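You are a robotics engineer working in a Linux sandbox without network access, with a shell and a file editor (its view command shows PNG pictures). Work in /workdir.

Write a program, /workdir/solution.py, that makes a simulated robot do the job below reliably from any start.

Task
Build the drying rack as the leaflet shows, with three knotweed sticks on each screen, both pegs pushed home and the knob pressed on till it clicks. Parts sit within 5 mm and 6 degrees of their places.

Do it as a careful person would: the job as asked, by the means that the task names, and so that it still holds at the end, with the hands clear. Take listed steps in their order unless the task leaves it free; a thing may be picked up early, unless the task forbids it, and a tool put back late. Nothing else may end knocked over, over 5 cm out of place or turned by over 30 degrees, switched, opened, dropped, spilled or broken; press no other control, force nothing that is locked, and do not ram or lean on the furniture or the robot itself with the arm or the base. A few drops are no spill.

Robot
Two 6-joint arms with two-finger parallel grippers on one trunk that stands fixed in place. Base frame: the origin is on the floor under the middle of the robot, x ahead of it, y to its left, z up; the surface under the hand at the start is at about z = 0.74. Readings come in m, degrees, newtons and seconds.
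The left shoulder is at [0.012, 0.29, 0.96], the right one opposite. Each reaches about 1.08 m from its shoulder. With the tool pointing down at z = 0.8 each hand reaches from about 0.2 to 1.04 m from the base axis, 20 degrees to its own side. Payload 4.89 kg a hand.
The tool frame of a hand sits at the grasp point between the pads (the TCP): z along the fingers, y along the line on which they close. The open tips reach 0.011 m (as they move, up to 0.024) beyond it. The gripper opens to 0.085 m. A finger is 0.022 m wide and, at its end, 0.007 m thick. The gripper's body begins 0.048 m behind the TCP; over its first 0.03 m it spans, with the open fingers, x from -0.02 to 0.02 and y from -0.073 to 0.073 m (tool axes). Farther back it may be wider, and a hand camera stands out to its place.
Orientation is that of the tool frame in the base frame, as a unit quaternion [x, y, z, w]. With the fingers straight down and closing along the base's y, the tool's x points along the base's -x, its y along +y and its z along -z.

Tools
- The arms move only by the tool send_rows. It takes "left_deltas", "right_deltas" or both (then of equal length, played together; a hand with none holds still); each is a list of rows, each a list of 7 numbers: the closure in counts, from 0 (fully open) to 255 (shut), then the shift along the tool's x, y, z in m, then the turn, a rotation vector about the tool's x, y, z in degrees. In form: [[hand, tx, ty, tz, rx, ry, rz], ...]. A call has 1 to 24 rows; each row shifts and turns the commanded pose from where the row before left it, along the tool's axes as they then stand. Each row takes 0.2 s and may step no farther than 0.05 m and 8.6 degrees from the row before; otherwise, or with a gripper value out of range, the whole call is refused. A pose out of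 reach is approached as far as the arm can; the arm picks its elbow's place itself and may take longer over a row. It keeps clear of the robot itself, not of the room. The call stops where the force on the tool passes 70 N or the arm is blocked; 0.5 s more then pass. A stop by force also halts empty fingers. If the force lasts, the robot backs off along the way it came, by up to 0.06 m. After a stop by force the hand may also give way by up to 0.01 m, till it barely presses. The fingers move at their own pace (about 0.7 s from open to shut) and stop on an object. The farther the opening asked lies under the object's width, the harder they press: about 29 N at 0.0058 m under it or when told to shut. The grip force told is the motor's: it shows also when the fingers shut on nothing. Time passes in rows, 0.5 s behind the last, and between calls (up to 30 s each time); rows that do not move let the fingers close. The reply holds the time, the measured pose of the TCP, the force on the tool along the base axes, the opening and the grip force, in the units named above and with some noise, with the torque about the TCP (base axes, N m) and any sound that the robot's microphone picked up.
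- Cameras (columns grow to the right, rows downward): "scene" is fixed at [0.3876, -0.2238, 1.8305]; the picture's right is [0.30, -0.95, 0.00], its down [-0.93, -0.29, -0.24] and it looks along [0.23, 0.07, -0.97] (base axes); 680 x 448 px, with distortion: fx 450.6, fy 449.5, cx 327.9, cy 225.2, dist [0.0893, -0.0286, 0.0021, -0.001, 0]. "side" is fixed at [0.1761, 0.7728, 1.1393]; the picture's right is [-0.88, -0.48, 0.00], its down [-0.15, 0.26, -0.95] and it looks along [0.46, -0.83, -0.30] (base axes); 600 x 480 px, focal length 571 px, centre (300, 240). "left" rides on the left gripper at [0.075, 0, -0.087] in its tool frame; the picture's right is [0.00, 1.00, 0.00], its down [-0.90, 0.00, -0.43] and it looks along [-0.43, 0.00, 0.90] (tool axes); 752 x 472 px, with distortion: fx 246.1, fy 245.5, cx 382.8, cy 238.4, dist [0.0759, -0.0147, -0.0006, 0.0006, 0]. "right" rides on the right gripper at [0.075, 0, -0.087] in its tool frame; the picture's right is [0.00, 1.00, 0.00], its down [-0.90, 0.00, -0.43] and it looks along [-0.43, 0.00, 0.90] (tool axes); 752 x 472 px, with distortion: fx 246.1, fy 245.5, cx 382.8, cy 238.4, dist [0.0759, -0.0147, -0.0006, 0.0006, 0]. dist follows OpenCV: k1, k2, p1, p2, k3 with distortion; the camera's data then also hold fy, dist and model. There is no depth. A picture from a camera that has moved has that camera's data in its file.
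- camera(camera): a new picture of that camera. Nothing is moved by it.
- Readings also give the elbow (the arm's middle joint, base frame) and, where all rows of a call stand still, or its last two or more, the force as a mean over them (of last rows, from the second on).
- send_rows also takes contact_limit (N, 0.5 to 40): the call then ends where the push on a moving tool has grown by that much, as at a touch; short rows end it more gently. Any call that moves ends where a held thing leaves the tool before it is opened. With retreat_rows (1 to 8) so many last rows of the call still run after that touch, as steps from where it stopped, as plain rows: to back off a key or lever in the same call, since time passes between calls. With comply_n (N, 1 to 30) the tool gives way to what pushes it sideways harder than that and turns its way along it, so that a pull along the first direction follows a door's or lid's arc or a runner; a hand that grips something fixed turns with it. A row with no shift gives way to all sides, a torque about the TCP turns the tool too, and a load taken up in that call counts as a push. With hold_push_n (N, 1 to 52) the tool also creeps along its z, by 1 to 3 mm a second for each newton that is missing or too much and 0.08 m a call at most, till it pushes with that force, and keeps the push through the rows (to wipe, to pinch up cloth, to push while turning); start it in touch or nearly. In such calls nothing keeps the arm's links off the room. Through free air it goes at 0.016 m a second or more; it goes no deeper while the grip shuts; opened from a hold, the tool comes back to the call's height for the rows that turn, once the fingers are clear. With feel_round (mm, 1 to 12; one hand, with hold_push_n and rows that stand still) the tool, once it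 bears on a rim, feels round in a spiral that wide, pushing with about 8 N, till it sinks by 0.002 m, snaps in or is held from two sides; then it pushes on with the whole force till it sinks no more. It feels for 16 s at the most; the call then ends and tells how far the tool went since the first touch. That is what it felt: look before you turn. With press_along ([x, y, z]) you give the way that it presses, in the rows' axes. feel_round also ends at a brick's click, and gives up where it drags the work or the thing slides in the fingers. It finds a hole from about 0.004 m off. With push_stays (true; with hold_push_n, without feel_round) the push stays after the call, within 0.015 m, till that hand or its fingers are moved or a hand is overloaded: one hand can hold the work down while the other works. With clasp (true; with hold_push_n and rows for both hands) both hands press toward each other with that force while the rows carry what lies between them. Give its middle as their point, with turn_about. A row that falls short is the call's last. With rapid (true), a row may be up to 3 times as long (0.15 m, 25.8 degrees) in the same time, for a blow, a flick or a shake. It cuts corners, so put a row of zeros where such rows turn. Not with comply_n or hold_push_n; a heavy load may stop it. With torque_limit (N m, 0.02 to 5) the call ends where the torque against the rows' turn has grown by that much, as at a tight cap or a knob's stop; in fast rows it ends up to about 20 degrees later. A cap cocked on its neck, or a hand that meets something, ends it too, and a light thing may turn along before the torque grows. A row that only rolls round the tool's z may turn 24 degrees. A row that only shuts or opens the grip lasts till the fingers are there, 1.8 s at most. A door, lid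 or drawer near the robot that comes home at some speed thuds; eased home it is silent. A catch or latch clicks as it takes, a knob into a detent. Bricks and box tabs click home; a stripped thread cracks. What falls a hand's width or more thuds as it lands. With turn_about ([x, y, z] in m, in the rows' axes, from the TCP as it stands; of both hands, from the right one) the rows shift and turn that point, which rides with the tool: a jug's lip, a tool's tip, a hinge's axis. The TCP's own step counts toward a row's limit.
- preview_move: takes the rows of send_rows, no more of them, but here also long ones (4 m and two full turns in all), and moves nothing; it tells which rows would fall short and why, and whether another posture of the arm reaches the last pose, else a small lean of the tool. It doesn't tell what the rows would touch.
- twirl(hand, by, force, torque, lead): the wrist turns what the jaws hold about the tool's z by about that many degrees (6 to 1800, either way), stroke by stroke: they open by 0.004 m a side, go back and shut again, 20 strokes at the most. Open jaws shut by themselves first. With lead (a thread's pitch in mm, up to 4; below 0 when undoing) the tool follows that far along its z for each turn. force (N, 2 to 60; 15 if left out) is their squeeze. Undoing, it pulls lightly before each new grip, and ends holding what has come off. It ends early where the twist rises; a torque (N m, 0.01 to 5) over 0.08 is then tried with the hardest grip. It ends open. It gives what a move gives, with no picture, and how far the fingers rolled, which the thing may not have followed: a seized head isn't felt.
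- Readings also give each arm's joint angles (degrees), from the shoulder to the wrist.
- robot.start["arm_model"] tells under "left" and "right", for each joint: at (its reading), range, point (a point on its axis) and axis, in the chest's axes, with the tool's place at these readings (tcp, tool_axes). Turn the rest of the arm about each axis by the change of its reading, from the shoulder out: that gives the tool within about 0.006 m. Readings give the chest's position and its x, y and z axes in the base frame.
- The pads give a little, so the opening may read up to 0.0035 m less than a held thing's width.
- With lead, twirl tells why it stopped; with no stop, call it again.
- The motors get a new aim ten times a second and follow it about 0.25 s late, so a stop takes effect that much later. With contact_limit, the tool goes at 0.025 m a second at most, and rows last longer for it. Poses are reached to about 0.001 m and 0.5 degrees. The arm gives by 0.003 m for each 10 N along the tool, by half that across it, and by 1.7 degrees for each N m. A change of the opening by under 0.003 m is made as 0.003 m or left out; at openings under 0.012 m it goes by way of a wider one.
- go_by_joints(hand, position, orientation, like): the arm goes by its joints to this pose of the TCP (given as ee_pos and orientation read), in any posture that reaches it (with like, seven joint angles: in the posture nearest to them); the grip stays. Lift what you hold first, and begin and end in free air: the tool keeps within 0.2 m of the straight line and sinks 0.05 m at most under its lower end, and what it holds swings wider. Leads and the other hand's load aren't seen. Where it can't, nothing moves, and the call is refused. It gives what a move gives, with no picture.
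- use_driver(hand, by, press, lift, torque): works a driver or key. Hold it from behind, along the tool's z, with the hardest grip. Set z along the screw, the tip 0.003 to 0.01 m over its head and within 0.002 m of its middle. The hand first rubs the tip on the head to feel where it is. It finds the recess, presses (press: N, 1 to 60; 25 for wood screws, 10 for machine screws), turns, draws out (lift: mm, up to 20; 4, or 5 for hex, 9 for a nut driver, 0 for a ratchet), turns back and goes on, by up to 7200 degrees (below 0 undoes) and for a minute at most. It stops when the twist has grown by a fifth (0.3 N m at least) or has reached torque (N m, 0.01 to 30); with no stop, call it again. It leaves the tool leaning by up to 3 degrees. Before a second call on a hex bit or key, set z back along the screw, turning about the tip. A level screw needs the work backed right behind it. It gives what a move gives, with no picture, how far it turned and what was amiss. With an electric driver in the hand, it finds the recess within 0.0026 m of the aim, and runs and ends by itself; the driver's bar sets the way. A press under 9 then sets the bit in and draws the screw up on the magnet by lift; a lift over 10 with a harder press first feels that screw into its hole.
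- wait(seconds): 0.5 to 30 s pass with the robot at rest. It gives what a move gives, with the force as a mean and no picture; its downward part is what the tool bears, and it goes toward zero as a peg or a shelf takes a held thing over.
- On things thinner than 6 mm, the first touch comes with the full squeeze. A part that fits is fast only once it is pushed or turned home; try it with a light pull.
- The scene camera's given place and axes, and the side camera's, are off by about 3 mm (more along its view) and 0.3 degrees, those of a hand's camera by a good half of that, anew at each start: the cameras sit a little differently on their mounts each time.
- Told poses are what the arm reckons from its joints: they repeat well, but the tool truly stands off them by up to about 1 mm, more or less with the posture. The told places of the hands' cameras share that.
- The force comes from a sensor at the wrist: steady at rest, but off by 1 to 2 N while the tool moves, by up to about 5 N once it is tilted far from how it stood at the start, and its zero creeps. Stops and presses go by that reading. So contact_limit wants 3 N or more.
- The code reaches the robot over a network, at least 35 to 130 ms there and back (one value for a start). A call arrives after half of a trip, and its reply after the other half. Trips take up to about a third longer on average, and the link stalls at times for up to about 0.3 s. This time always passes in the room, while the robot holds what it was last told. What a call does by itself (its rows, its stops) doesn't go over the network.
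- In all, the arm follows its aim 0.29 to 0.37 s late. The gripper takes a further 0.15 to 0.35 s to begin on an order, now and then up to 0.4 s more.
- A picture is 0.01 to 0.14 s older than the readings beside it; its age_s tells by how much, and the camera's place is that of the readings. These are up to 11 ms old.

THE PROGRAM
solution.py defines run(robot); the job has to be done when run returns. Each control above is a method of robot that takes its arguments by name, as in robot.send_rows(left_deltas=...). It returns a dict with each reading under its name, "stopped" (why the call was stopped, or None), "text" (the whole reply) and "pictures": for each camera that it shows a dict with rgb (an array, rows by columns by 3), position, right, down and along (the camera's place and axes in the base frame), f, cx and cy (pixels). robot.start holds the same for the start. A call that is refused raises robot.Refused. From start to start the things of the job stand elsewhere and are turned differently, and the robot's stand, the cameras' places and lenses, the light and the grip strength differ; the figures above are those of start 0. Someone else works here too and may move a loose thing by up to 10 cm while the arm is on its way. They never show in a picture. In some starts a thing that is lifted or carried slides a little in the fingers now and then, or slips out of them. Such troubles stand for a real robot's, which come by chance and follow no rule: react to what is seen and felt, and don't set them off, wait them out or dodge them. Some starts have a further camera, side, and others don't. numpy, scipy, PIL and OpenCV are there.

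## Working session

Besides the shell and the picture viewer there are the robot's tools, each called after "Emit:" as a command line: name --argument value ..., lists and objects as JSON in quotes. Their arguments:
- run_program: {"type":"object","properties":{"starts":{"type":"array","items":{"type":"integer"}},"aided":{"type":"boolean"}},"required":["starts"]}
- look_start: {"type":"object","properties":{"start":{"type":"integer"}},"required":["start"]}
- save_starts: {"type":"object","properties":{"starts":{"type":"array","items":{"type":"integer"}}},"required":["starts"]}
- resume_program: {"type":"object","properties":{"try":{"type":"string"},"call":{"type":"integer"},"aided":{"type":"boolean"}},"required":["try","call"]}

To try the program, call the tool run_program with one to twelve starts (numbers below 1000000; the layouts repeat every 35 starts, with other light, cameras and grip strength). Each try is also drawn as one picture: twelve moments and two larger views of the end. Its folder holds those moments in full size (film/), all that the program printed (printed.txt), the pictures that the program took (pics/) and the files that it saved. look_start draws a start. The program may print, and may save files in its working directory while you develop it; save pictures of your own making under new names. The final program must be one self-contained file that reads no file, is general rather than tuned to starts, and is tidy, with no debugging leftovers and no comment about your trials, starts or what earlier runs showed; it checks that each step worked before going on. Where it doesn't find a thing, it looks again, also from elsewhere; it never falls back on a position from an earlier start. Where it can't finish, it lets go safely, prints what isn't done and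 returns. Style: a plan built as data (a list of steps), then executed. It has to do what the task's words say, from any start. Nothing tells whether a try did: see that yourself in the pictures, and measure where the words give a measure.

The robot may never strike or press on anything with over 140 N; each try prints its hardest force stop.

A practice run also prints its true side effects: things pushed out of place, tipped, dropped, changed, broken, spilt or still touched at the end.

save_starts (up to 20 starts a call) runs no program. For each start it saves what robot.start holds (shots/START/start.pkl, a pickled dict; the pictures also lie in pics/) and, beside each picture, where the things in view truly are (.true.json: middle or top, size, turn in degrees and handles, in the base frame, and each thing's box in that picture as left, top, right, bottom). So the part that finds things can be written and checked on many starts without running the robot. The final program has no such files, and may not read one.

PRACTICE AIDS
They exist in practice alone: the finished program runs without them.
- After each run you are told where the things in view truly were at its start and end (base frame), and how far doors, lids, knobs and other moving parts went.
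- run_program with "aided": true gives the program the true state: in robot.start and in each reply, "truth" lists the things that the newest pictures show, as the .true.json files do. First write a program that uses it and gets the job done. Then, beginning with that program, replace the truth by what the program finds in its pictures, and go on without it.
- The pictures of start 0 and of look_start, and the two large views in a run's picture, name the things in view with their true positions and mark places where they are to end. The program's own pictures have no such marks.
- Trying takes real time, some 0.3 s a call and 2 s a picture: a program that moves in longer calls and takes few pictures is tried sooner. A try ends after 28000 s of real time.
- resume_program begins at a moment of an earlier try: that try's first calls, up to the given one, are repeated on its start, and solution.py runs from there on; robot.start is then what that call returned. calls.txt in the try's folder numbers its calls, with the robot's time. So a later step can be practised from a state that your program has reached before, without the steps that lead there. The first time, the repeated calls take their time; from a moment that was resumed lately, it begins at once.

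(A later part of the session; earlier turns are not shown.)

```bash
cd /workdir && ls runs/036_start609/pics | grep png | head -50 | tr '\n' ' ' ; cat work/mont.py | head -30; cat src/j_job.py
```

```text
000_left.png 000_right.png 000_scene.png 000_side.png 006_left.png 009_left.png 013_left.png 020_right.png 024_right.png 027_right.png 031_right.png 035_right.png 042_right.png 048_right.png 052_right.png 054_right.png 060_right.png 067_right.png 073_right.png 078_right.png 081_right.png 086_right.png 088_right.png 097_right.png 103_right.png 107_right.png 109_right.png 115_right.png 119_right.png 125_right.png 128_right.png 131_right.png 136_right.png 142_right.png 147_right.png 151_right.png 153_right.png 159_right.png 164_right.png 169_right.png 172_right.png 175_right.png 180_right.png 185_right.png 190_right.png 196_right.png 199_right.png 204_right.png 209_right.png 213_right.png import sys, cv2, numpy as np
def mont(files, cols, out, scale=1.0, crop=None):
    ims=[]
    for f in files:
        im=cv2.imread(f)
        if crop: im=im[crop[1]:crop[3],crop[0]:crop[2]]
        im=cv2.resize(im,None,fx=scale,fy=scale,interpolation=cv2.INTER_CUBIC if scale>1 else cv2.INTER_AREA)
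        cv2.putText(im,f[-28:],(3,14),cv2.FONT_HERSHEY_SIMPLEX,0.45,(0,255,255),1)
        ims.append(im)
    h=max(i.shape[0] for i in ims); w=max(i.shape[1] for i in ims)
    rows=(len(ims)+cols-1)//cols
    M=np.zeros((rows*h,cols*w,3),np.uint8)
    for k,i in enumerate(ims):
        M[k//cols*h:k//cols*h+i.shape[0],k%cols*w:k%cols*w+i.shape[1]]=i
    cv2.imwrite(out,M)
if __name__=='__main__':
    import argparse
    p=argparse.ArgumentParser(); p.add_argument('files',nargs='+'); p.add_argument('-c',type=int,default=2); p.add_argument('-o',default='/workdir/work/m.png'); p.add_argument('-s',type=float,default=1); p.add_argument('--crop',type=int,nargs=4)
    a=p.parse_args(); mont(a.files,a.c,a.o,a.s,a.crop)


# ---------------------------------------------------------------------------
# Carrying out the plan
# ---------------------------------------------------------------------------

SQUEEZE = 6.5
ATTEMPTS = 10
PULL = 12
NUDGES = ((0, 0), (0, 0), (1.5, 0), (-1.5, 0), (0, 1.5), (0, -1.5), (3, 0), (-3, 0))
HEAD_AND_TENON = 25.2
KNOB_TOP = 27.4
PRESS_FORCES = (25, 40, 50)


class Job(Scout):
    def __init__(self, robot):
        super().__init__(robot)
        self.refused = robot.Refused
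        self.carrying = None
        self.setbacks = Counter()
        self.actions = {"make room round": self.make_room, "fit": self.fit,
                        "push home": self.push_home, "press on": self.press_on}

    def undone(self, plan):
        built = self.world.built()
        return [step for step in plan if step.name not in built or step.action not in built[step.name].done]

    def carry_out(self, plan):
        """Always works on the first step that is not done, so one that comes undone is done again."""
        while self.undone(plan):
            step = self.undone(plan)[0]
            checkpoint(self, step)  # dev
            try:
                self.catch_up(step)
                self.actions[step.action](step)
            except (Setback, self.refused) as setback:
                print(f"{step}: {setback}")
                note("SETBACK", step, setback)  # dev
                self.setbacks[step] += 1
                self.stale |= self.setbacks[step] % 3 == 0
                self.safely(self.back_off)
                if self.setbacks[step] == ATTEMPTS:
                    return

    def safely(self, action, *arguments):
        try:
            action(*arguments)
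        except (Setback, self.refused) as setback:
            print(setback)
            note("UNSAFE", setback)  # dev

    def finish(self):
        self.put_back()
        for arm in self.arms:
            self.safely(self.park, arm)

    def catch_up(self, step):
        """Looks round till nothing is missing; a small part that stays hidden may wait till its turn."""
        self.put_back()
        wanted = step.action == "fit" and not self.world.loose(step.kind)
        for _ in STATION_CHANGES if self.stale or wanted else ():
            self.survey()
            if not self.missing(NEEDED):
                break
        if "base" not in self.world.built() or step.action == "fit" and not self.world.loose(step.kind):
            raise Setback(f"no {step.kind.name if self.world.built() else 'base'} was found")

    def back_off(self):
        """Withdraws a hand that has stopped at its work, and gives up a part that has left its fingers."""
        for arm in self.arms:
            if arm.load and not arm.holds():
                self.lose(arm.load)
                arm.load = self.carrying = None
            if arm.load:
                arm.move(*arm.way_back, contact_limit=PULL)
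            elif arm.depth:
                arm.move(arm.T @ shift(z=-arm.depth))
            arm.way_back, arm.depth = [], 0

    # Taking a part and setting it down

    def make_room(self, step):
        """Lays elsewhere the parts that would be hard to take once the rack stands."""
        bare, finished = self.world.foreseen([]), self.world.foreseen(PLAN)
        for kind, last in {later.kind: later for later in PLAN if later.action == "fit"}.items():
            for thing in self.world.loose(kind) if kind is not side_kind else ():
                if hemmed_in(finished, self.arms, thing):
                    self.inspect(thing)
                    if hemmed_in(finished, self.arms, thing) and not hemmed_in(bare, self.arms, thing):
                        self.relay(last, thing)
        self.world.built()[step.name].done.add(step.action)

    def relay(self, step, thing):
        choice = not thing.overturned and choose_relay(self.world, self.arms, step, thing)
        note("relay", thing.kind.name, choice and choice.step.place[:2, 3])  # dev
        if choice:
            self.take(choice)
        elif thing.overturned or thing.toppled:
            choice = self.turn_over(step, thing)
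        if choice:
            self.set_in(choice)
            thing.tried.clear()
            self.sight_loose(thing, [choice.arm.look()])

    def turn_over(self, step, thing):
        """One hand takes a part that lies the wrong way up and passes it to the other; gives the way to lay it down."""
        giving, taking, meeting = choose_turnover(self.world, self.arms, step, thing)
        giver, taker = giving.arm, taking.arm
        note("turn over", giver.name, giving.grasp, taking.grasp, meeting[:3, 3], taking.step.place[:2, 3])  # dev
        self.take(giving)
        self.withdraw(giver, lifted(thing, giver.T))
        self.sight_load(giver, giver.look(), 1.2)
        self.travel(giver, meeting @ inv(giver.in_hand))
        self.sight_load(giver, giver.look(), 0.5)
        taker.grip(taking.opening)
        self.go(taker, taking.taking @ shift(z=-HOVER))
        self.seize(taking)
        taking.origin, taker.depth = Thing(thing.kind, self.world.target(taking.step) @ taking.seat), 0
        self.let_go(giving, HOVER)
        return taking

    def fit(self, step):
        """A part that has dropped into its place only needs to be checked."""
        for thing in self.world.loose(step.kind):
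            if thing.fills(self.world.target(step)) and not thing.misfit:
                return self.check(step, thing, self.face(thing))
        choice = self.take(self.pick(step))
        self.set_in(choice)
        return self.check(step, choice.thing, choice.arm)

    def pick(self, step):
        """A way to do the step: with a part that lies on something, else with one that has given least trouble."""
        things = self.world.loose(step.kind)
        things = [thing for thing in things if thing.raised or self.world.in_rack(thing)] or things
        if all(len(thing.tried) >= 4 for thing in things) and len(things[0].tried) == 4:
            self.relay(step, things[0])
        groups = ([thing for thing in things if len(thing.tried) == count] for count in range(2 * ATTEMPTS))
        choice = next(filter(None, (choose(self.world, self.arms, step, group) for group in groups if group)), None)
        for thing, remedy in itertools.product(things[:3], (self.inspect, partial(self.relay, step))):
            if choice is None:
                remedy(thing)
                choice = choose(self.world, self.arms, step, [thing])
        if choice is None:
            self.stale = True
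            raise Setback(f"no {step.kind.name} can be taken and set in")
        return choice

    def take(self, choice):
        thing, arm = choice.thing, choice.arm
        thing.tried.append(choice)
        arm.grip(choice.opening)
        views = []
        for _ in range(2):
            self.travel(arm, choice.taking @ shift(z=-HOVER))
            views.append(arm.look())
            self.sight_loose(thing, views)
            if thing.raised and len(views) == 1:
                self.travel(arm, vantage(self.world, arm, thing))
                views.append(arm.look())
                self.sight_loose(thing, views)
            if pick_room(self.world, thing, arm, choice.taking, choice.opening) < NO_ROOM:
                raise Setback(f"the fingers have no room at the {thing.kind.name}")
            if max(apart(arm.T, choice.taking @ shift(z=-HOVER))) < 5:
                break
        self.seize(choice)
        return choice

    def seize(self, choice):
        thing, arm, width = choice.thing, choice.arm, choice.grasp.width
        arm.advance(choice.taking)
        arm.grip(width - SQUEEZE)
        if abs(arm.opening - width) > 3.5:
            arm.grip(choice.opening)
            raise Setback(f"the {thing.kind.name} was not gripped")
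        arm.load, arm.in_hand, arm.held_at = thing, inv(choice.grasp.hold), arm.opening
        choice.origin, thing.misfit = Thing(thing.kind, arm.T @ arm.in_hand), False
        self.carrying = choice

    def set_in(self, choice):
        """Brings the part to its seat, trying a little aside where it is blocked, and lets it go."""
        step, arm, world = choice.step, choice.arm, self.world
        rest = rest_of(choice.way(world)[1:], arm.T) if arm.depth else []
        if not (rest and self.seat(choice, rest)):
            if arm.depth and not arm.way_back:
                self.withdraw(arm, *way_off(world, step, arm))
                self.sight_load(arm, arm.look(), 1.2)
                choice.seat = best_seat(world, choice)
            for nudge in NUDGES:
                self.line_up(choice)
                poses = aside(choice.way(world)[1:], *nudge)
                if not arm.move(poses[0], contact_limit=step.push) and self.seat(choice, poses):
                    break
            else:
                self.stale = True
                raise Setback(f"the {step.kind.name} does not go in")
        self.let_go(choice, step.way_out)

    def withdraw(self, arm, *poses):
        arm.move(*poses)
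        arm.way_back, arm.depth = [], 0

    def line_up(self, choice):
        """Brings the part right before its place, looking at both; from afar again if either turns out to have shifted."""
        step, arm, world = choice.step, choice.arm, self.world
        near = bool(arm.way_back) and not step.blends
        for _ in range(6):
            outer, inner, *_ = choice.way(world)
            if near:
                poses, limit = [*arm.way_back[:-2], inner], PULL if arm.way_back else step.push
                arm.way_back, arm.depth = [outer], step.way_out
                if arm.move(*poses, contact_limit=limit) and apart(arm.T, inner)[0] > 2.5:
                    raise Setback(f"the {step.kind.name} has met something")
            else:
                self.withdraw(arm, *arm.way_back)
                self.travel(arm, outer)
            view = arm.look()
            self.sight_load(arm, view, 0.5)
            if step.hosts:
                self.sight_rack(view, step.hosts)
            if step.hole:
                self.sight_hole(view, step)
            choice.seat = best_seat(world, choice)
            on_way = bool(rest_of(choice.way(world), arm.T))
            if on_way and (near or step.blends):
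                return
            near = on_way
        raise Setback(f"the {step.kind.name} cannot be lined up")

    def seat(self, choice, poses):
        """Moves gently through the poses, slowest where the part enters; tells whether it got to the last."""
        step, arm = choice.step, choice.arm
        mouth = between(poses[0], poses[1], min(1, 14 / max(apart(*poses[:2])[0], 1)))
        arm.move(*swept(poses[0], mouth, stride=2.1)[1:], *poses[1:], contact_limit=step.push)
        note("seated", (twist_between(poses[-1], arm.T) * 1000).round(1))  # dev
        short = apart(arm.T, poses[-1])[0]
        outer, inner, *further, _ = choice.way(self.world)
        arm.way_back = [*(T for T in further[::-1] if apart(T, poses[-1])[0] > short), inner, outer]
        arm.depth = step.way_out
        return short < step.short

    def let_go(self, choice, way_out):
        arm = choice.arm
        choice.thing.T, arm.load = arm.T @ arm.in_hand, None
        if self.carrying.arm is arm:
            self.carrying = None
        arm.grip(choice.grasp.width + HANDLING[choice.thing.kind].release)
        self.withdraw(arm, arm.T @ shift(z=-way_out))

    def put_back(self):
        """Frees the hand of a part that cannot be used now; as a last resort it is set straight down on whatever is there."""
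        for release in (self.lay_aside, self.lay_aside, self.set_down):
            if self.carrying:
                self.safely(release, self.carrying)
                self.safely(self.back_off)

    def lay_aside(self, choice):
        self.set_in(choose_return(self.world, choice))

    def set_down(self, choice):
        arm = choice.arm
        arm.move(pose((0, 0, TABLE_Z - arm.T[2, 3])) @ arm.T, contact_limit=4)
        self.let_go(choice, HOVER)
        self.lose(choice.thing)

    def check(self, step, thing, arm):
        """Looks whether the part is in its place, if need be from a second side; only then is the step done."""
        base, views = self.world.built()["base"], []
        for last in (False, True):
            before, view = base.T, arm.look()
            self.sight_rack(view, step.hosts)
            for earlier in views:
                earlier.T = base.T @ inv(before) @ earlier.T
            views.append(view)
            thing.T = target = self.world.target(step)
            result = likeliest(self.refit(thing, views, share * np.array(step.leeway), target, target @ end)
                               for end in (EITHER_WAY if step.kind is side_kind else SAME) for share in (0.4, 1.2))
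            error = twist_between(target, result.T) / np.repeat([MM, np.radians(1)], 3)
            note("check", step, result.believed, error.round(1))  # dev
            if result.believed and (np.abs(error) < step.leeway).all():
                thing.name, thing.place = step.name, step.place
                thing.done.add(step.action)
                return
            if not last:
                self.travel(arm, vantage(self.world, arm, thing))
        thing.T = result.T
        thing.come_loose()
        if not result.believed:
            self.lose(thing)
        raise Setback(f"the {step.kind.name} is not in its place")

    # Making parts fast

    def come_to(self, step, holds, opening):
        """Brings an empty hand to the first possible of the `holds`, given in the frame of the step's place."""
        thing = self.world.built()[step.name]
        arm, hold = choose_approach(self.world, self.arms, self.world.target(step), holds, opening, thing)
        arm.grip(opening)
        self.travel(arm, self.world.target(step) @ hold @ shift(z=-HOVER))
        self.sight_rack(arm.look(), step.hosts)
        return thing, arm, self.world.target(step) @ hold

    def push_home(self, step):
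        """Pinches the peg's head against the tenon, so that the push does not rack the sides."""
        holds = [Grasp((-2.6, 0, 5.3 + 0.36 * corner(lean)), side, lean, HEAD_AND_TENON).hold
                 for lean in (0, 12, -12, 24, -24) for side in (90, -90)]
        peg, arm, goal = self.come_to(step, holds, 74)
        arm.advance(goal)
        arm.grip(HEAD_AND_TENON - SQUEEZE)
        pinched = arm.opening
        note("pinched", pinched)  # dev
        arm.grip(50)
        self.back_off()
        if abs(pinched - HEAD_AND_TENON) > 1.5:
            if self.setbacks[step] % 2 or pinched < HEAD_AND_TENON:
                peg.come_loose()
            raise Setback("the peg has not gone home")
        self.check(step, peg, arm)

    def press_on(self, step):
        """Presses the knob with the shut fingertips, harder each time, till it clicks."""
        holds = [Grasp((0, 0, KNOB_TOP + corner(lean)), side, lean, 0).hold
                 for lean in (0, 12, -12) for side in (90, -90, 45, -45, 135, -135, 0, 180)]
        knob, arm, goal = self.come_to(step, holds, 0)
        arm.depth = HOVER
        arm.move(goal @ shift(z=-15), goal @ shift(z=2), contact_limit=5)
        for force in PRESS_FORCES:
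            arm.send([np.zeros(6)] * 12, hold_push_n=force)
            clicked = any(either.clicks for either in self.arms)
            if clicked:
                break
        self.back_off()
        arm.move(goal @ shift(z=-HOVER))
        arm.grip(50)
        if not clicked:
            raise Setback("the knob has not clicked")
        self.check(step, knob, arm)


def run(robot):
    job = Job(robot)
    restore(job)  # dev
    job.carry_out(PLAN)
    job.finish()
    undone = job.undone(PLAN)
    print("Not done: " + "; ".join(map(str, undone)) if undone else "The drying rack is built.")
```

```bash
cd /workdir && python work/mont.py runs/036_start609/film/0[1-4]*.png -c 2 -s 1.0 && cat src/f_plan.py src/h_choose.py
```

```text
# ---------------------------------------------------------------------------
# The plan: how each kind of part is held, and the steps of the leaflet
# ---------------------------------------------------------------------------

SAME = (np.eye(4),)
EITHER_WAY = (np.eye(4), HALF_TURN)


@dataclass(frozen=True, eq=False)
class Grasp:
    """From above, with the fingertips at `tips` in the part's frame, and `width` between the pads, in millimetres.

    The hand's camera points to `camera`; the hand leans that way by `lean`, and then goes on by `depth`.
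    For a part that lies on its side, "above" is rolled about the part's x by `roll`.
    """
    tips: tuple
    camera: float
    lean: float
    width: float
    depth: float = 0.0
    roll: float = 0.0

    @cached_property
    def hold(self):
        """The tool's pose in the part's frame."""
        direction = turn(X, self.roll) @ turn(Z, self.camera) @ turn(Y, self.lean) @ turn(X, 180)
        return shift(*self.tips) @ direction @ shift(z=self.depth - tip_depth(self.width))


def corner(lean):
    """How far a leaning pad's corner hangs below the middle of its tip."""
    return 11 * abs(np.sin(np.radians(lean)))


@dataclass(frozen=True, eq=False)
class Handling:
    """Lengths in millimetres. All lists have their likeliest entry first.

    slack:   how much wider than the part the fingers may come to it
    release: how much wider they open to let go
    grasps:  groups of equally good grasps; the last ones are for a part that has fallen over or into a corner
    spins:   turns that leave the part looking the same, to choose from when taking it
    play:    how far it may stand off its place in the rack, along and about its own axes
    passes:  pairs of grasps by which two hands right it when it lies upside down or has toppled
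    askew:   the degrees by which it may sit askew between the pads
    """
    slack: tuple
    release: float
    grasps: list
    spins: tuple
    play: tuple
    passes: tuple = ()
    askew: float = 0.3


SIGNS = (1, -1)
HANDLING = {
    side_kind: Handling(
        (22, 12), 14,
        [[Grasp((0, 0, 145 + corner(lean)), 90 * way, lean * way * side, 10) for way in SIGNS for side in SIGNS[:1 + (lean > 0)]]
         for lean in (0, 12, 24)]
        + [[Grasp((face * (corner(90 - lean) - bite), 0, 151), 90 - 90 * way, lean * way * face, 24) for way in SIGNS for face in SIGNS]
           for leans in ((55, 45, 65), (78, 90)) for bite in (8, 3.5) for lean in leans],
        SAME, (0.5, 0.5, 0.3, 0.15, 0.4, 0.3),
        tuple((Grasp((face * (corner(90 - lean) - bite), 0, -13), 90 - 90 * way, lean * way * face, 60), Grasp((0, 0, 145), camera, 0, 10))
              for bite in (8, 3.5) for lean in (90, 105, 75) for way in SIGNS for face in SIGNS for camera in (90, -90))),
    screen_kind: Handling(
        (16, 6), 9,
        [[Grasp((0, -63 - corner(90 - lean), 3 + corner(lean)), camera, lean, 16)]
         for camera, lean in ((90, -30), (90, -18), (-90, 15), (90, -4), (-90, 3), (-90, 30))],
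        SAME, (1, 1, 0.3, 0.2, 0.2, 0.6),
        tuple((Grasp((0, -63 - corner(90 - lean), 20 - corner(lean)), -90, lean, 16, roll=180),
               Grasp((58.5 * end, -58.35, 14.5), 90 + 90 * end, -45, 5.5)) for lean in (-45, -30, -10, 15) for end in SIGNS)),
    stick_kind: Handling(
        (14, 8, 4), 4,
        [[Grasp((along, 0, -depth - 0.3 * corner(lean)), 0, lean, 16)] for depth in (4, 2.5)
         for along, lean in ((15, 0), (2, 0), (36, 0), (-20, 0), (12, -12), (0, 15), (12, -25), (0, 28))],
        tuple(turn(X, roll) @ end for roll in (0, 8, -8) for end in EITHER_WAY), (2, 0.7, 0.5, 0.1, 0.5, 0.5)),
    rail_kind: Handling(
        (16, 8), 10,
        [[Grasp((along, 0, height + corner(lean)), 0, lean, 44)]
         for places in ((0, 25, -25), (45, -45, 62, -62, 80, -80))
         for lean, height in ((0, 2.5), (0, 6), (15, 2.5), (-15, 2.5)) for along in places],
        EITHER_WAY, (1.5, 0.8, 0.3, 0.2, 0.2, 0.5),
        tuple((Grasp((along, 0, 10 - corner(lean)), camera, lean, 44, roll=180),
               Grasp((along - np.copysign(52, along), 0, 2 + corner(35)), camera, -35, 44))
              for lean in (-35, -20, 0) for along in (26, -26, 60, -60) for camera in (0, 180))),
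    peg_kind: Handling(
        (15, 7), 8,
        [[Grasp((along, 0, height + corner(lean)), camera, lean, 13)] for height in (-1.7, 9) for camera, lean in (
            (180, 10), (180, 0), (180, -12), (180, 25), (0, 0), (0, 15), (0, -15), (180, -25), (0, 28), (0, -28))
         for along in (-8, -3)]
        + [[Grasp((along, 2.4 * face, height), 90 * way, lean * way * face, width) for way in SIGNS for face in SIGNS]
           for along, height, lean, width in ((-7.6, 7.5, 45, 15.2), (5.5, 4, 135, 41.4))]
        + [[Grasp((-7.6, 0, 5.5), 90 + 90 * way, lean * way * end, 13) for way in SIGNS for end in SIGNS] for lean in (42, 56)]
        + [[Grasp((-7.6, face * (4.5 - corner(lean)), 4.9), 90 + 90 * way, lean * way, 17.5, roll=90 * face)
            for way in SIGNS for face in SIGNS] for lean in (0, 20, -20, 38, -38)],
        SAME, (1, 0.5, 0.3, 1, 1, 2)),
    knob_kind: Handling(
        (16, 7), 10,
        [[Grasp((0, 0, 18), 0, lean, 27.6, depth)]
         for depth in (6, 0) for lean in (15, 0, -15, -82, -68, -52, 48, -96, -38, 36, 60, -135)],
        tuple(turn(Z, angle) for angle in (180, 0, 168, 192, 90, -90, 45, -45, 135, -135)), (0.5, 0.5, 1, 1, 1, 0.1), askew=4),
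}


@dataclass(frozen=True, eq=False)
class Step:
    """An action on the part `name`, whose `place` is given in the rack's frame; the `hosts` take that part.

    way_in:  offsets from its seat through which the part comes; it is looked at in the first two
    seats:   offsets from its place at which it may be let go, best first
    way_out: how far the hand then backs off, in millimetres
    push:    the newtons with which it may be pushed in
    short:   the millimetres by which it may stop short of its seat
    leeway:  how far from its place it may be seen afterwards, along and about its own axes
    hole:    the dark opening that takes it, if that shows on the way in
    blends:  whether it blends with what is behind it at the second offset, so that only the first look counts
    """
    action: str
    name: str
    kind: Kind
    place: np.ndarray
    hosts: tuple = ()
    way_in: tuple = ()
    seats: tuple = SAME
    way_out: float = 45
    push: float = 6
    short: float = 3
    leeway: tuple = (3.5, 3.5, 3.5, 4, 4, 4)
    hole: Shape | None = None
    blends: bool = False

    def __str__(self):
        return f"{self.action} the {self.name}"


STICK_SEATS = tuple(shift(0, aside, drop) @ turn(X, roll) @ end for drop, aside, roll in (
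    (1.5, 0, 0), (3.5, 0, 0), (3, 0, 12), (3, 0, -12), (5, 0, 0), (5, 0, 13), (5, 0, -13), (5.5, 3, 0), (5.5, -3, 0),
    (8, 3, 0), (8, -3, 0), (8, 0, 14), (8, 0, -14)) for end in EITHER_WAY)
KNOB_SEATS = tuple(turn(Z, side * angle) for angle in (90, 65, 115, 40, 140, 15, 165) for side in (1, -1))


def leaflet_steps():
    """The rack's frame: origin on top of the base, x along it, front towards -y."""
    ends = {"first": np.eye(4), "second": HALF_TURN}
    sides = tuple(f"{end} side" for end in ends)
    steps = [Step("make room round", "base", base_kind, np.eye(4))]
    steps += [Step("fit", f"{end} side", side_kind, T @ shift(-SLOT_X), ("base",), (shift(z=55), shift(z=30)))
              for end, T in ends.items()]
    for level, height in zip(("bottom", "middle", "top"), RUNNER_TOPS):
        screen = Step("fit", f"{level} screen", screen_kind, shift(0, 0.6, height), sides,
                      (shift(0, -140, 8), shift(0, -118, 6), shift(0, -3, 4)), (shift(z=0.5),), short=7)
        steps.append(screen)
        for notch, y in (("front", -NOTCH_PITCH), ("middle", 0), ("back", NOTCH_PITCH)):
            steps.append(Step("fit", f"{notch} stick of the {screen.name}", stick_kind, screen.place @ shift(0, y, 12),
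                              (screen.name,), (shift(z=155 - height), shift(z=20)), STICK_SEATS, max(45, 135 - height),
                              leeway=(3.5, 3, 2.5, 4, 2.5, 4)))
    steps.append(Step("fit", "rail", rail_kind, shift(z=SIDE_HEIGHT), sides, (shift(z=60), shift(z=36)), EITHER_WAY))
    for end, T in ends.items():
        home, side = T @ shift(-SLOT_X - 5, 0, SIDE_HEIGHT + 15.9), (f"{end} side",)
        steps.append(Step("fit", f"{end} peg", peg_kind, home @ shift(x=-10), side, (shift(-23, 0, 12), shift(-22, 0, 0.5)),
                          (shift(z=0.9),), push=3.5, leeway=(9, 3, 3, 8, 8, 12), blends=True))
        steps.append(Step("push home", f"{end} peg", peg_kind, home, side))
    knob = "knob", knob_kind, shift(z=SIDE_HEIGHT + 12), ("rail",)
    steps.append(Step("fit", *knob, (shift(z=35), shift(z=15)), KNOB_SEATS, push=4, short=6.5,
                      leeway=(3, 3, 9, 10, 10, 10), hole=RAIL_HOLE))
    return steps + [Step("press on", *knob)]


PLAN = leaflet_steps()


# ---------------------------------------------------------------------------
# Choosing a part, a hand and a grasp
# ---------------------------------------------------------------------------

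@dataclass
class Choice:
    """One way to do a step. `origin` is the part as it lay when it was taken."""
    step: Step
    thing: Thing
    arm: Arm
    grasp: Grasp
    spin: int
    opening: float
    seat: np.ndarray
    origin: Thing | None = None

    @property
    def taking(self):
        return self.thing.T @ HANDLING[self.thing.kind].spins[self.spin] @ self.grasp.hold

    def way(self, world):
        return way(world, self.step, self.seat, self.arm.in_hand)


def way(world, step, seat, in_hand):
    """The tool's poses on a part's way in, down to its seat."""
    target = world.target(step)
    return [target @ offset @ seat @ inv(in_hand) for offset in (*step.way_in, np.eye(4))]


def aside(poses, along_pads, across_pads):
    """The tool's poses on a way in, shifted by so many millimetres at right angles to that way."""
    closing = poses[0][:3, 1]
    along = unit(np.cross(poses[0][:3, 3] - poses[-1][:3, 3], closing))
    return [shift(*(along_pads * along + across_pads * closing)) @ T for T in poses]


def lifted(thing, T):
    """The tool's pose once it has lifted a thing from T; a toppled side may swing down in the fingers."""
    return shift(z=190 if thing.toppled else HOVER) @ T


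def seat_room(world, step, arm, seat, in_hand, width, things):
    poses = way(world, step, seat, in_hand)
    poses = [*swept(*poses, stride=25)[::-1], *swept(poses[-1], poses[-1] @ shift(z=-step.way_out), stride=25)]
    return room(arm, poses, width + HANDLING[step.kind].release, world.placed(*things))


def pick_room(world, thing, arm, T, opening):
    return room(arm, [*swept(T, T @ shift(z=-HOVER), stride=17), lifted(thing, T)], opening, world.placed(thing))


def choose(world, arms, step, things, rooms=ROOM_WANTED):
    """The handiest of the best grasps that have room both where a part lies and where it is to go; or None.

    A group of grasps that has been tried twice goes to the back of the queue.
    """
    handling, target = HANDLING[step.kind], world.target(step)
    alone = things if len(things) == 1 else ()
    tried = [earlier for thing in things for earlier in thing.tried]
    repeats = [sum(earlier.grasp in group for earlier in tried) for group in handling.grasps]
    habits = Counter((earlier.arm, earlier.spin) for earlier in tried)

    @lru_cache(maxsize=None)
    def setting(arm, grasp, s):
        return seat_room(world, step, arm, step.seats[s], inv(grasp.hold), grasp.width, alone)

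    @lru_cache(maxsize=None)
    def taking(thing, arm, grasp, p, opening):
        return pick_room(world, thing, arm, thing.T @ handling.spins[p] @ grasp.hold, opening)

    @lru_cache(maxsize=None)
    def options(rank):
        found = []
        for grasp, arm in itertools.product(handling.grasps[rank], arms):
            picks = [(thing, p, arm.chain.solve(thing.T @ spin @ grasp.hold))
                     for thing in things for p, spin in enumerate(handling.spins)]
            picks = [pick for pick in picks if pick[2] is not None]
            for s, seat in enumerate(step.seats if picks else ()):
                last = arm.chain.solve(target @ seat @ grasp.hold)
                found += [(arm.effort(first, last) + 3 * (s // 2) + p // 2 + 5 * habits[arm, p], thing, arm, grasp, p, s)
                          for thing, p, first in picks if last is not None]
        return sorted(found, key=lambda option: option[0])

    queue = itertools.product(range(len(repeats)), rooms)
    for rank, wanted in sorted(queue, key=lambda pair: repeats[pair[0]] // 2 + 1.5 * (pair[1] < 0)):
        for _, thing, arm, grasp, p, s in options(rank):
            for opening in (grasp.width + slack for slack in handling.slack[-(repeats[rank] % 2):]):
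                if taking(thing, arm, grasp, p, opening) >= wanted and setting(arm, grasp, s) >= wanted:
                    note("choice", arm.name, "wanted", wanted, "rank", rank, grasp.camera, grasp.lean, "spin", p, "opening", opening, "seat", s)  # dev
                    return Choice(step, thing, arm, grasp, p, opening, step.seats[s])
    return None


def best_seat(world, choice):
    """A seat that has room for the part as it really sits in the fingers; if at all possible, the same way round."""
    step, arm = choice.step, choice.arm
    seats = sorted([choice.seat, *step.seats], key=lambda seat: apart(seat, choice.seat)[1] > 30)
    rooms = []
    for seat in seats:
        if rooms and max(rooms) > (NO_ROOM if apart(seat, choice.seat)[1] > 30 else 0):
            break
        rooms.append(seat_room(world, step, arm, seat, arm.in_hand, choice.grasp.width, [arm.load]))
    if max(rooms) < NO_ROOM:
        raise Setback(f"the {step.kind.name} sits badly in the fingers")
    return seats[int(np.argmax(rooms))]


def rest_of(poses, T):
    """What is left of a way for a tool that is on it already; nothing if it is not."""
    path = swept(*poses, stride=4)
    nearest = min(range(len(path) - 1), key=lambda k: apart(path[k], T)[0])
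    return path[nearest:] if max(apart(path[nearest], T)) < 7 else []


def way_off(world, step, arm):
    """Poses that bring a part into the open from where it was taken: straight up, or back along its way in."""
    axes, obstacles = world.target(step)[:3, :3], world.placed(arm.load)
    ways = [[lifted(arm.load, arm.T)]]
    if world.in_rack(arm.load):
        ways.insert(0, [pose(axes @ offset[:3, 3]) @ arm.T for offset in step.way_in[::-1]])
    return max(ways, key=lambda poses: min(clearance([arm.load.kind.shape], T @ arm.in_hand, obstacles, -2 * MM)
                                           for T in swept(arm.T, *poses, stride=8)))


def choose_approach(world, arms, target, holds, opening, thing):
    """The first of the holds on a target that an empty hand can come to, and the handiest arm for it."""
    for wanted, hold in itertools.product(ROOM_WANTED, holds):
        path = swept(target @ hold, target @ hold @ shift(z=-HOVER), stride=17)
        able = [arm for arm in arms if room(arm, path, opening, world.placed(thing)) >= wanted]
        if able:
            return min(able, key=lambda arm: arm.effort(arm.chain.solve(path[0]))), hold
    raise Setback(f"no hand can get at the {thing.kind.name}")


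def vantage(world, arm, thing):
    """The tool's pose from which its camera sees most of a thing, and from another side than now."""
    shape, middle = thing.kind.shape, thing.middle
    points = apply(thing.T, shape.points[::1 + len(shape.points) // 60])
    others, options = world.placed(thing), []
    for bearing, tilt, distance in itertools.product(range(0, 360, 30), (20, 40, 60), (230, 350)):
        eye = pose(middle) @ turn(Z, bearing) @ turn(Y, -tilt) @ turn(X, 180) @ turn(Z, 90) @ shift(z=-distance)
        tool = eye @ inv(CAMERA_MOUNT)
        change = np.linalg.norm(np.cross(eye[:3, 2], unit(middle - (arm.T @ CAMERA_MOUNT)[:3, 3])))
        seen = first_hits(eye[:3, 3], points - eye[:3, 3], others) > 0.99
        options.append((seen.mean() + 0.3 * change - 0.001 * apart(arm.T, tool)[1] - 0.005 * distance, tool))
    for _, tool in sorted(options, key=lambda option: -option[0]):
        if room(arm, [tool, tool @ shift(z=25)], arm.opening, world.placed()) > 0:
            return tool
    raise Setback(f"the {thing.kind.name} cannot be looked at")


def hemmed_in(world, arms, thing, wanted=max(ROOM_WANTED)):
    """Whether no hand has the wanted room to take a thing."""
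    handling = HANDLING[thing.kind]
    rooms = (pick_room(world, thing, arm, thing.T @ spin @ grasp.hold, grasp.width + handling.slack[-1])
             for group in handling.grasps for grasp in group for spin in handling.spins for arm in arms)
    return not any(spare >= wanted for spare in rooms)


def free_places(world, thing, lie):
    """Level frames on the mats and between them where a thing has room to lie; the most open ones first."""
    shape, others = thing.kind.shape, world.placed(thing)
    frame, size = world.spread()
    depth, width = size - 0.8 * shape.radius
    grid = itertools.product(np.linspace(-depth, depth, 13), np.linspace(-width, width, 61), [0])
    points = np.vstack([apply(frame, np.array(list(grid))), (*thing.middle[:2], MAT_Z)])
    spare = np.min([other.box_distance(apply(inv(T), points)) - 0.02 * (other is BASE)
                    for other, T in others if other not in (TABLE, *MATS)], 0)
    while spare.max() > 0.02:
        point = points[spare.argmax()]
        spare[np.linalg.norm(points - point, axis=1) < 0.03] = 0
        on_mat = any((np.abs(apply(inv(T), point)) < mat.high - 0.02)[:2].all() for mat, T in others if mat in MATS)
        for angle in (0, 180, 90, -90, 45, -45, 135, -135):
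            place = pose((*point[:2], MAT_Z if on_mat else TABLE_Z), frame[:3, :3]) @ turn(Z, angle)
            if all(gap(shape, shift(z=3) @ place @ lie, other, T) > (2 if other.plain else 8) * MM for other, T in others):
                yield place


def free_holders(world, side):
    others = [other for other in world.loose(side_kind) if other is not side]
    return [T @ end for T in world.holders() if not any(other.near(T) for other in others) for end in EITHER_WAY]


def laying_down(kind, place, lie):
    return Step("lay down", kind.name, kind, place, (), (shift(z=55), shift(z=30)), (lie,), push=3.5, short=10)


def good_places(world, arms, step, thing, lie):
    """Free places from which a thing can be taken for the step."""
    if thing.kind is side_kind:
        return iter(free_holders(world, thing))
    later, handling, wanted = world.foreseen(PLAN[:PLAN.index(step)]), HANDLING[thing.kind], ROOM_WANTED[1]

    @lru_cache(maxsize=None)
    def can_set(arm, grasp):
        return any(seat_room(later, step, arm, seat, inv(grasp.hold), grasp.width, ()) >= wanted for seat in step.seats)

    def can_take(place, arm, grasp):
        return any(pick_room(later, thing, arm, place @ lie @ spin @ grasp.hold, grasp.width + slack) >= wanted
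                   for spin in handling.spins for slack in handling.slack)

    ways = list(itertools.product(arms, itertools.chain(*handling.grasps)))
    return (place for place in itertools.islice(free_places(world, thing, lie), 32)
            if any(can_set(arm, grasp) and can_take(place, arm, grasp) for arm, grasp in ways))


def choose_relay(world, arms, step, thing):
    """A way to lay a thing down at a good place; or None.

    It is laid the usual way up, else more nearly so than now, else as it lies now. A toppled side is stood in a holder.
    """
    kind = thing.kind
    if hemmed_in(world, arms, thing, min(ROOM_WANTED)) or kind is side_kind and not thing.toppled:
        return None
    usual, *lies = SAME if kind is side_kind else (
        lying(kind.shape, pose(rotation=T[:3, :3]), on=0) for rest in kind.rests if not rest.fixed for T in rest.poses)
    up, now = usual[2, :3], thing.T[2, :3]
    lies = [usual, *(lie for lie in lies if lie[2, :3] @ up < 0.5 and (lie[2, :3] @ up > now @ up + 0.5 or lie[2, :3] @ now > 0.8))]
    lies.sort(key=lambda lie: -round(lie[2, :3] @ up))
    places = good_places(world, arms, step, thing, usual)
    choices = (choose(world, arms, laying_down(kind, place, lie), [thing])
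               for lie, good in zip(lies, itertools.tee(places, len(lies))) for place in good)
    return next(filter(None, choices), None)


def meetings(world, left, right):
    """Poses of a part above the table at which the left and the right hand, with these holds, lean towards each other."""
    up, across = -unit(left[:3, 2] + right[:3, 2]), unit(right[:3, 2] - left[:3, 2])
    grips = pose((left[:3, 3] + right[:3, 3]) / 2, np.array([np.cross(across, up), across, up]).T)
    x, y, _ = world.spread()[0][:3, 3]
    for z, swing, dx, dy in itertools.product((0.98, 1.08), (0, 30, -30, 55, -55), (0, -0.08), (0, 0.12, -0.12)):
        yield pose((x + dx, y + dy, z)) @ turn(Z, swing) @ inv(grips)


def choose_turnover(world, arms, step, thing):
    """How one hand takes an overturned or toppled thing, how the other lays it at a good place, and where they meet."""
    kind, usual = thing.kind, np.eye(4) if thing.toppled else lying(thing.kind.shape, on=0)
    layings = [laying_down(kind, place, usual) for place in itertools.islice(good_places(world, arms, step, thing, usual), 12)]
    if thing.toppled:
        layings.insert(0, step)
    others, slack = world.placed(thing), HANDLING[kind].slack[0]

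    def can_meet(T, own, other):
        hand = [(shape, T @ other.grasp.hold) for shape in hand_shapes(round(other.opening))]
        path = swept(T @ own.grasp.hold, T @ own.grasp.hold @ shift(z=-HOVER), stride=17)
        return room(own.arm, path, own.opening, others + hand) > 1

    found = []
    for (given, taken), (giver, taker) in itertools.product(HANDLING[kind].passes, (arms, arms[::-1])):
        openings = (given.width + spare for spare in HANDLING[kind].slack)
        opening = next((o for o in openings if pick_room(world, thing, giver, thing.T @ given.hold, o) > 0), None)
        laying = opening and next(
            (laying for laying in layings if seat_room(world, laying, taker, usual, inv(taken.hold), taken.width, [thing]) > 1), None)
        if laying:
            giving = Choice(step, thing, giver, given, 0, opening, usual)
            taking = Choice(laying, thing, taker, taken, 0, taken.width + slack, usual)
            found += [(giving, taking, T) for T in itertools.islice((
                T for T in meetings(world, *(given.hold, taken.hold)[::1 if giver is arms[0] else -1])
                if clearance([kind.shape], T, others, 0.03) > 0.025 and can_meet(T, giving, taking) and can_meet(T, taking, giving)), 1)]
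        if len(found) > len(thing.tried):
            break
    if not found:
        raise Setback(f"the {kind.name} cannot be turned over")
    return found[-1]


def choose_return(world, choice):
    """A way to get rid of the part in hand: back where it lay or to a free place; a side goes into a holder."""
    thing, arm, origin = choice.thing, choice.arm, choice.origin
    lie = lying(thing.kind.shape, pose(rotation=origin.T[:3, :3]), on=0)
    places = free_places(world, thing, lie)
    if thing.kind is side_kind:
        lie, places = np.eye(4), free_holders(world, thing)
    own = [] if origin.raised or origin.toppled else [origin.T @ inv(lie)]
    for place in itertools.chain(own, itertools.islice(places, 48)):
        step = laying_down(thing.kind, place, lie)
        if seat_room(world, step, arm, lie, arm.in_hand, choice.grasp.width, [thing]) > NO_ROOM:
            return replace(choice, step=step, seat=lie)
    raise Setback(f"the {thing.kind.name} cannot be put down")
```

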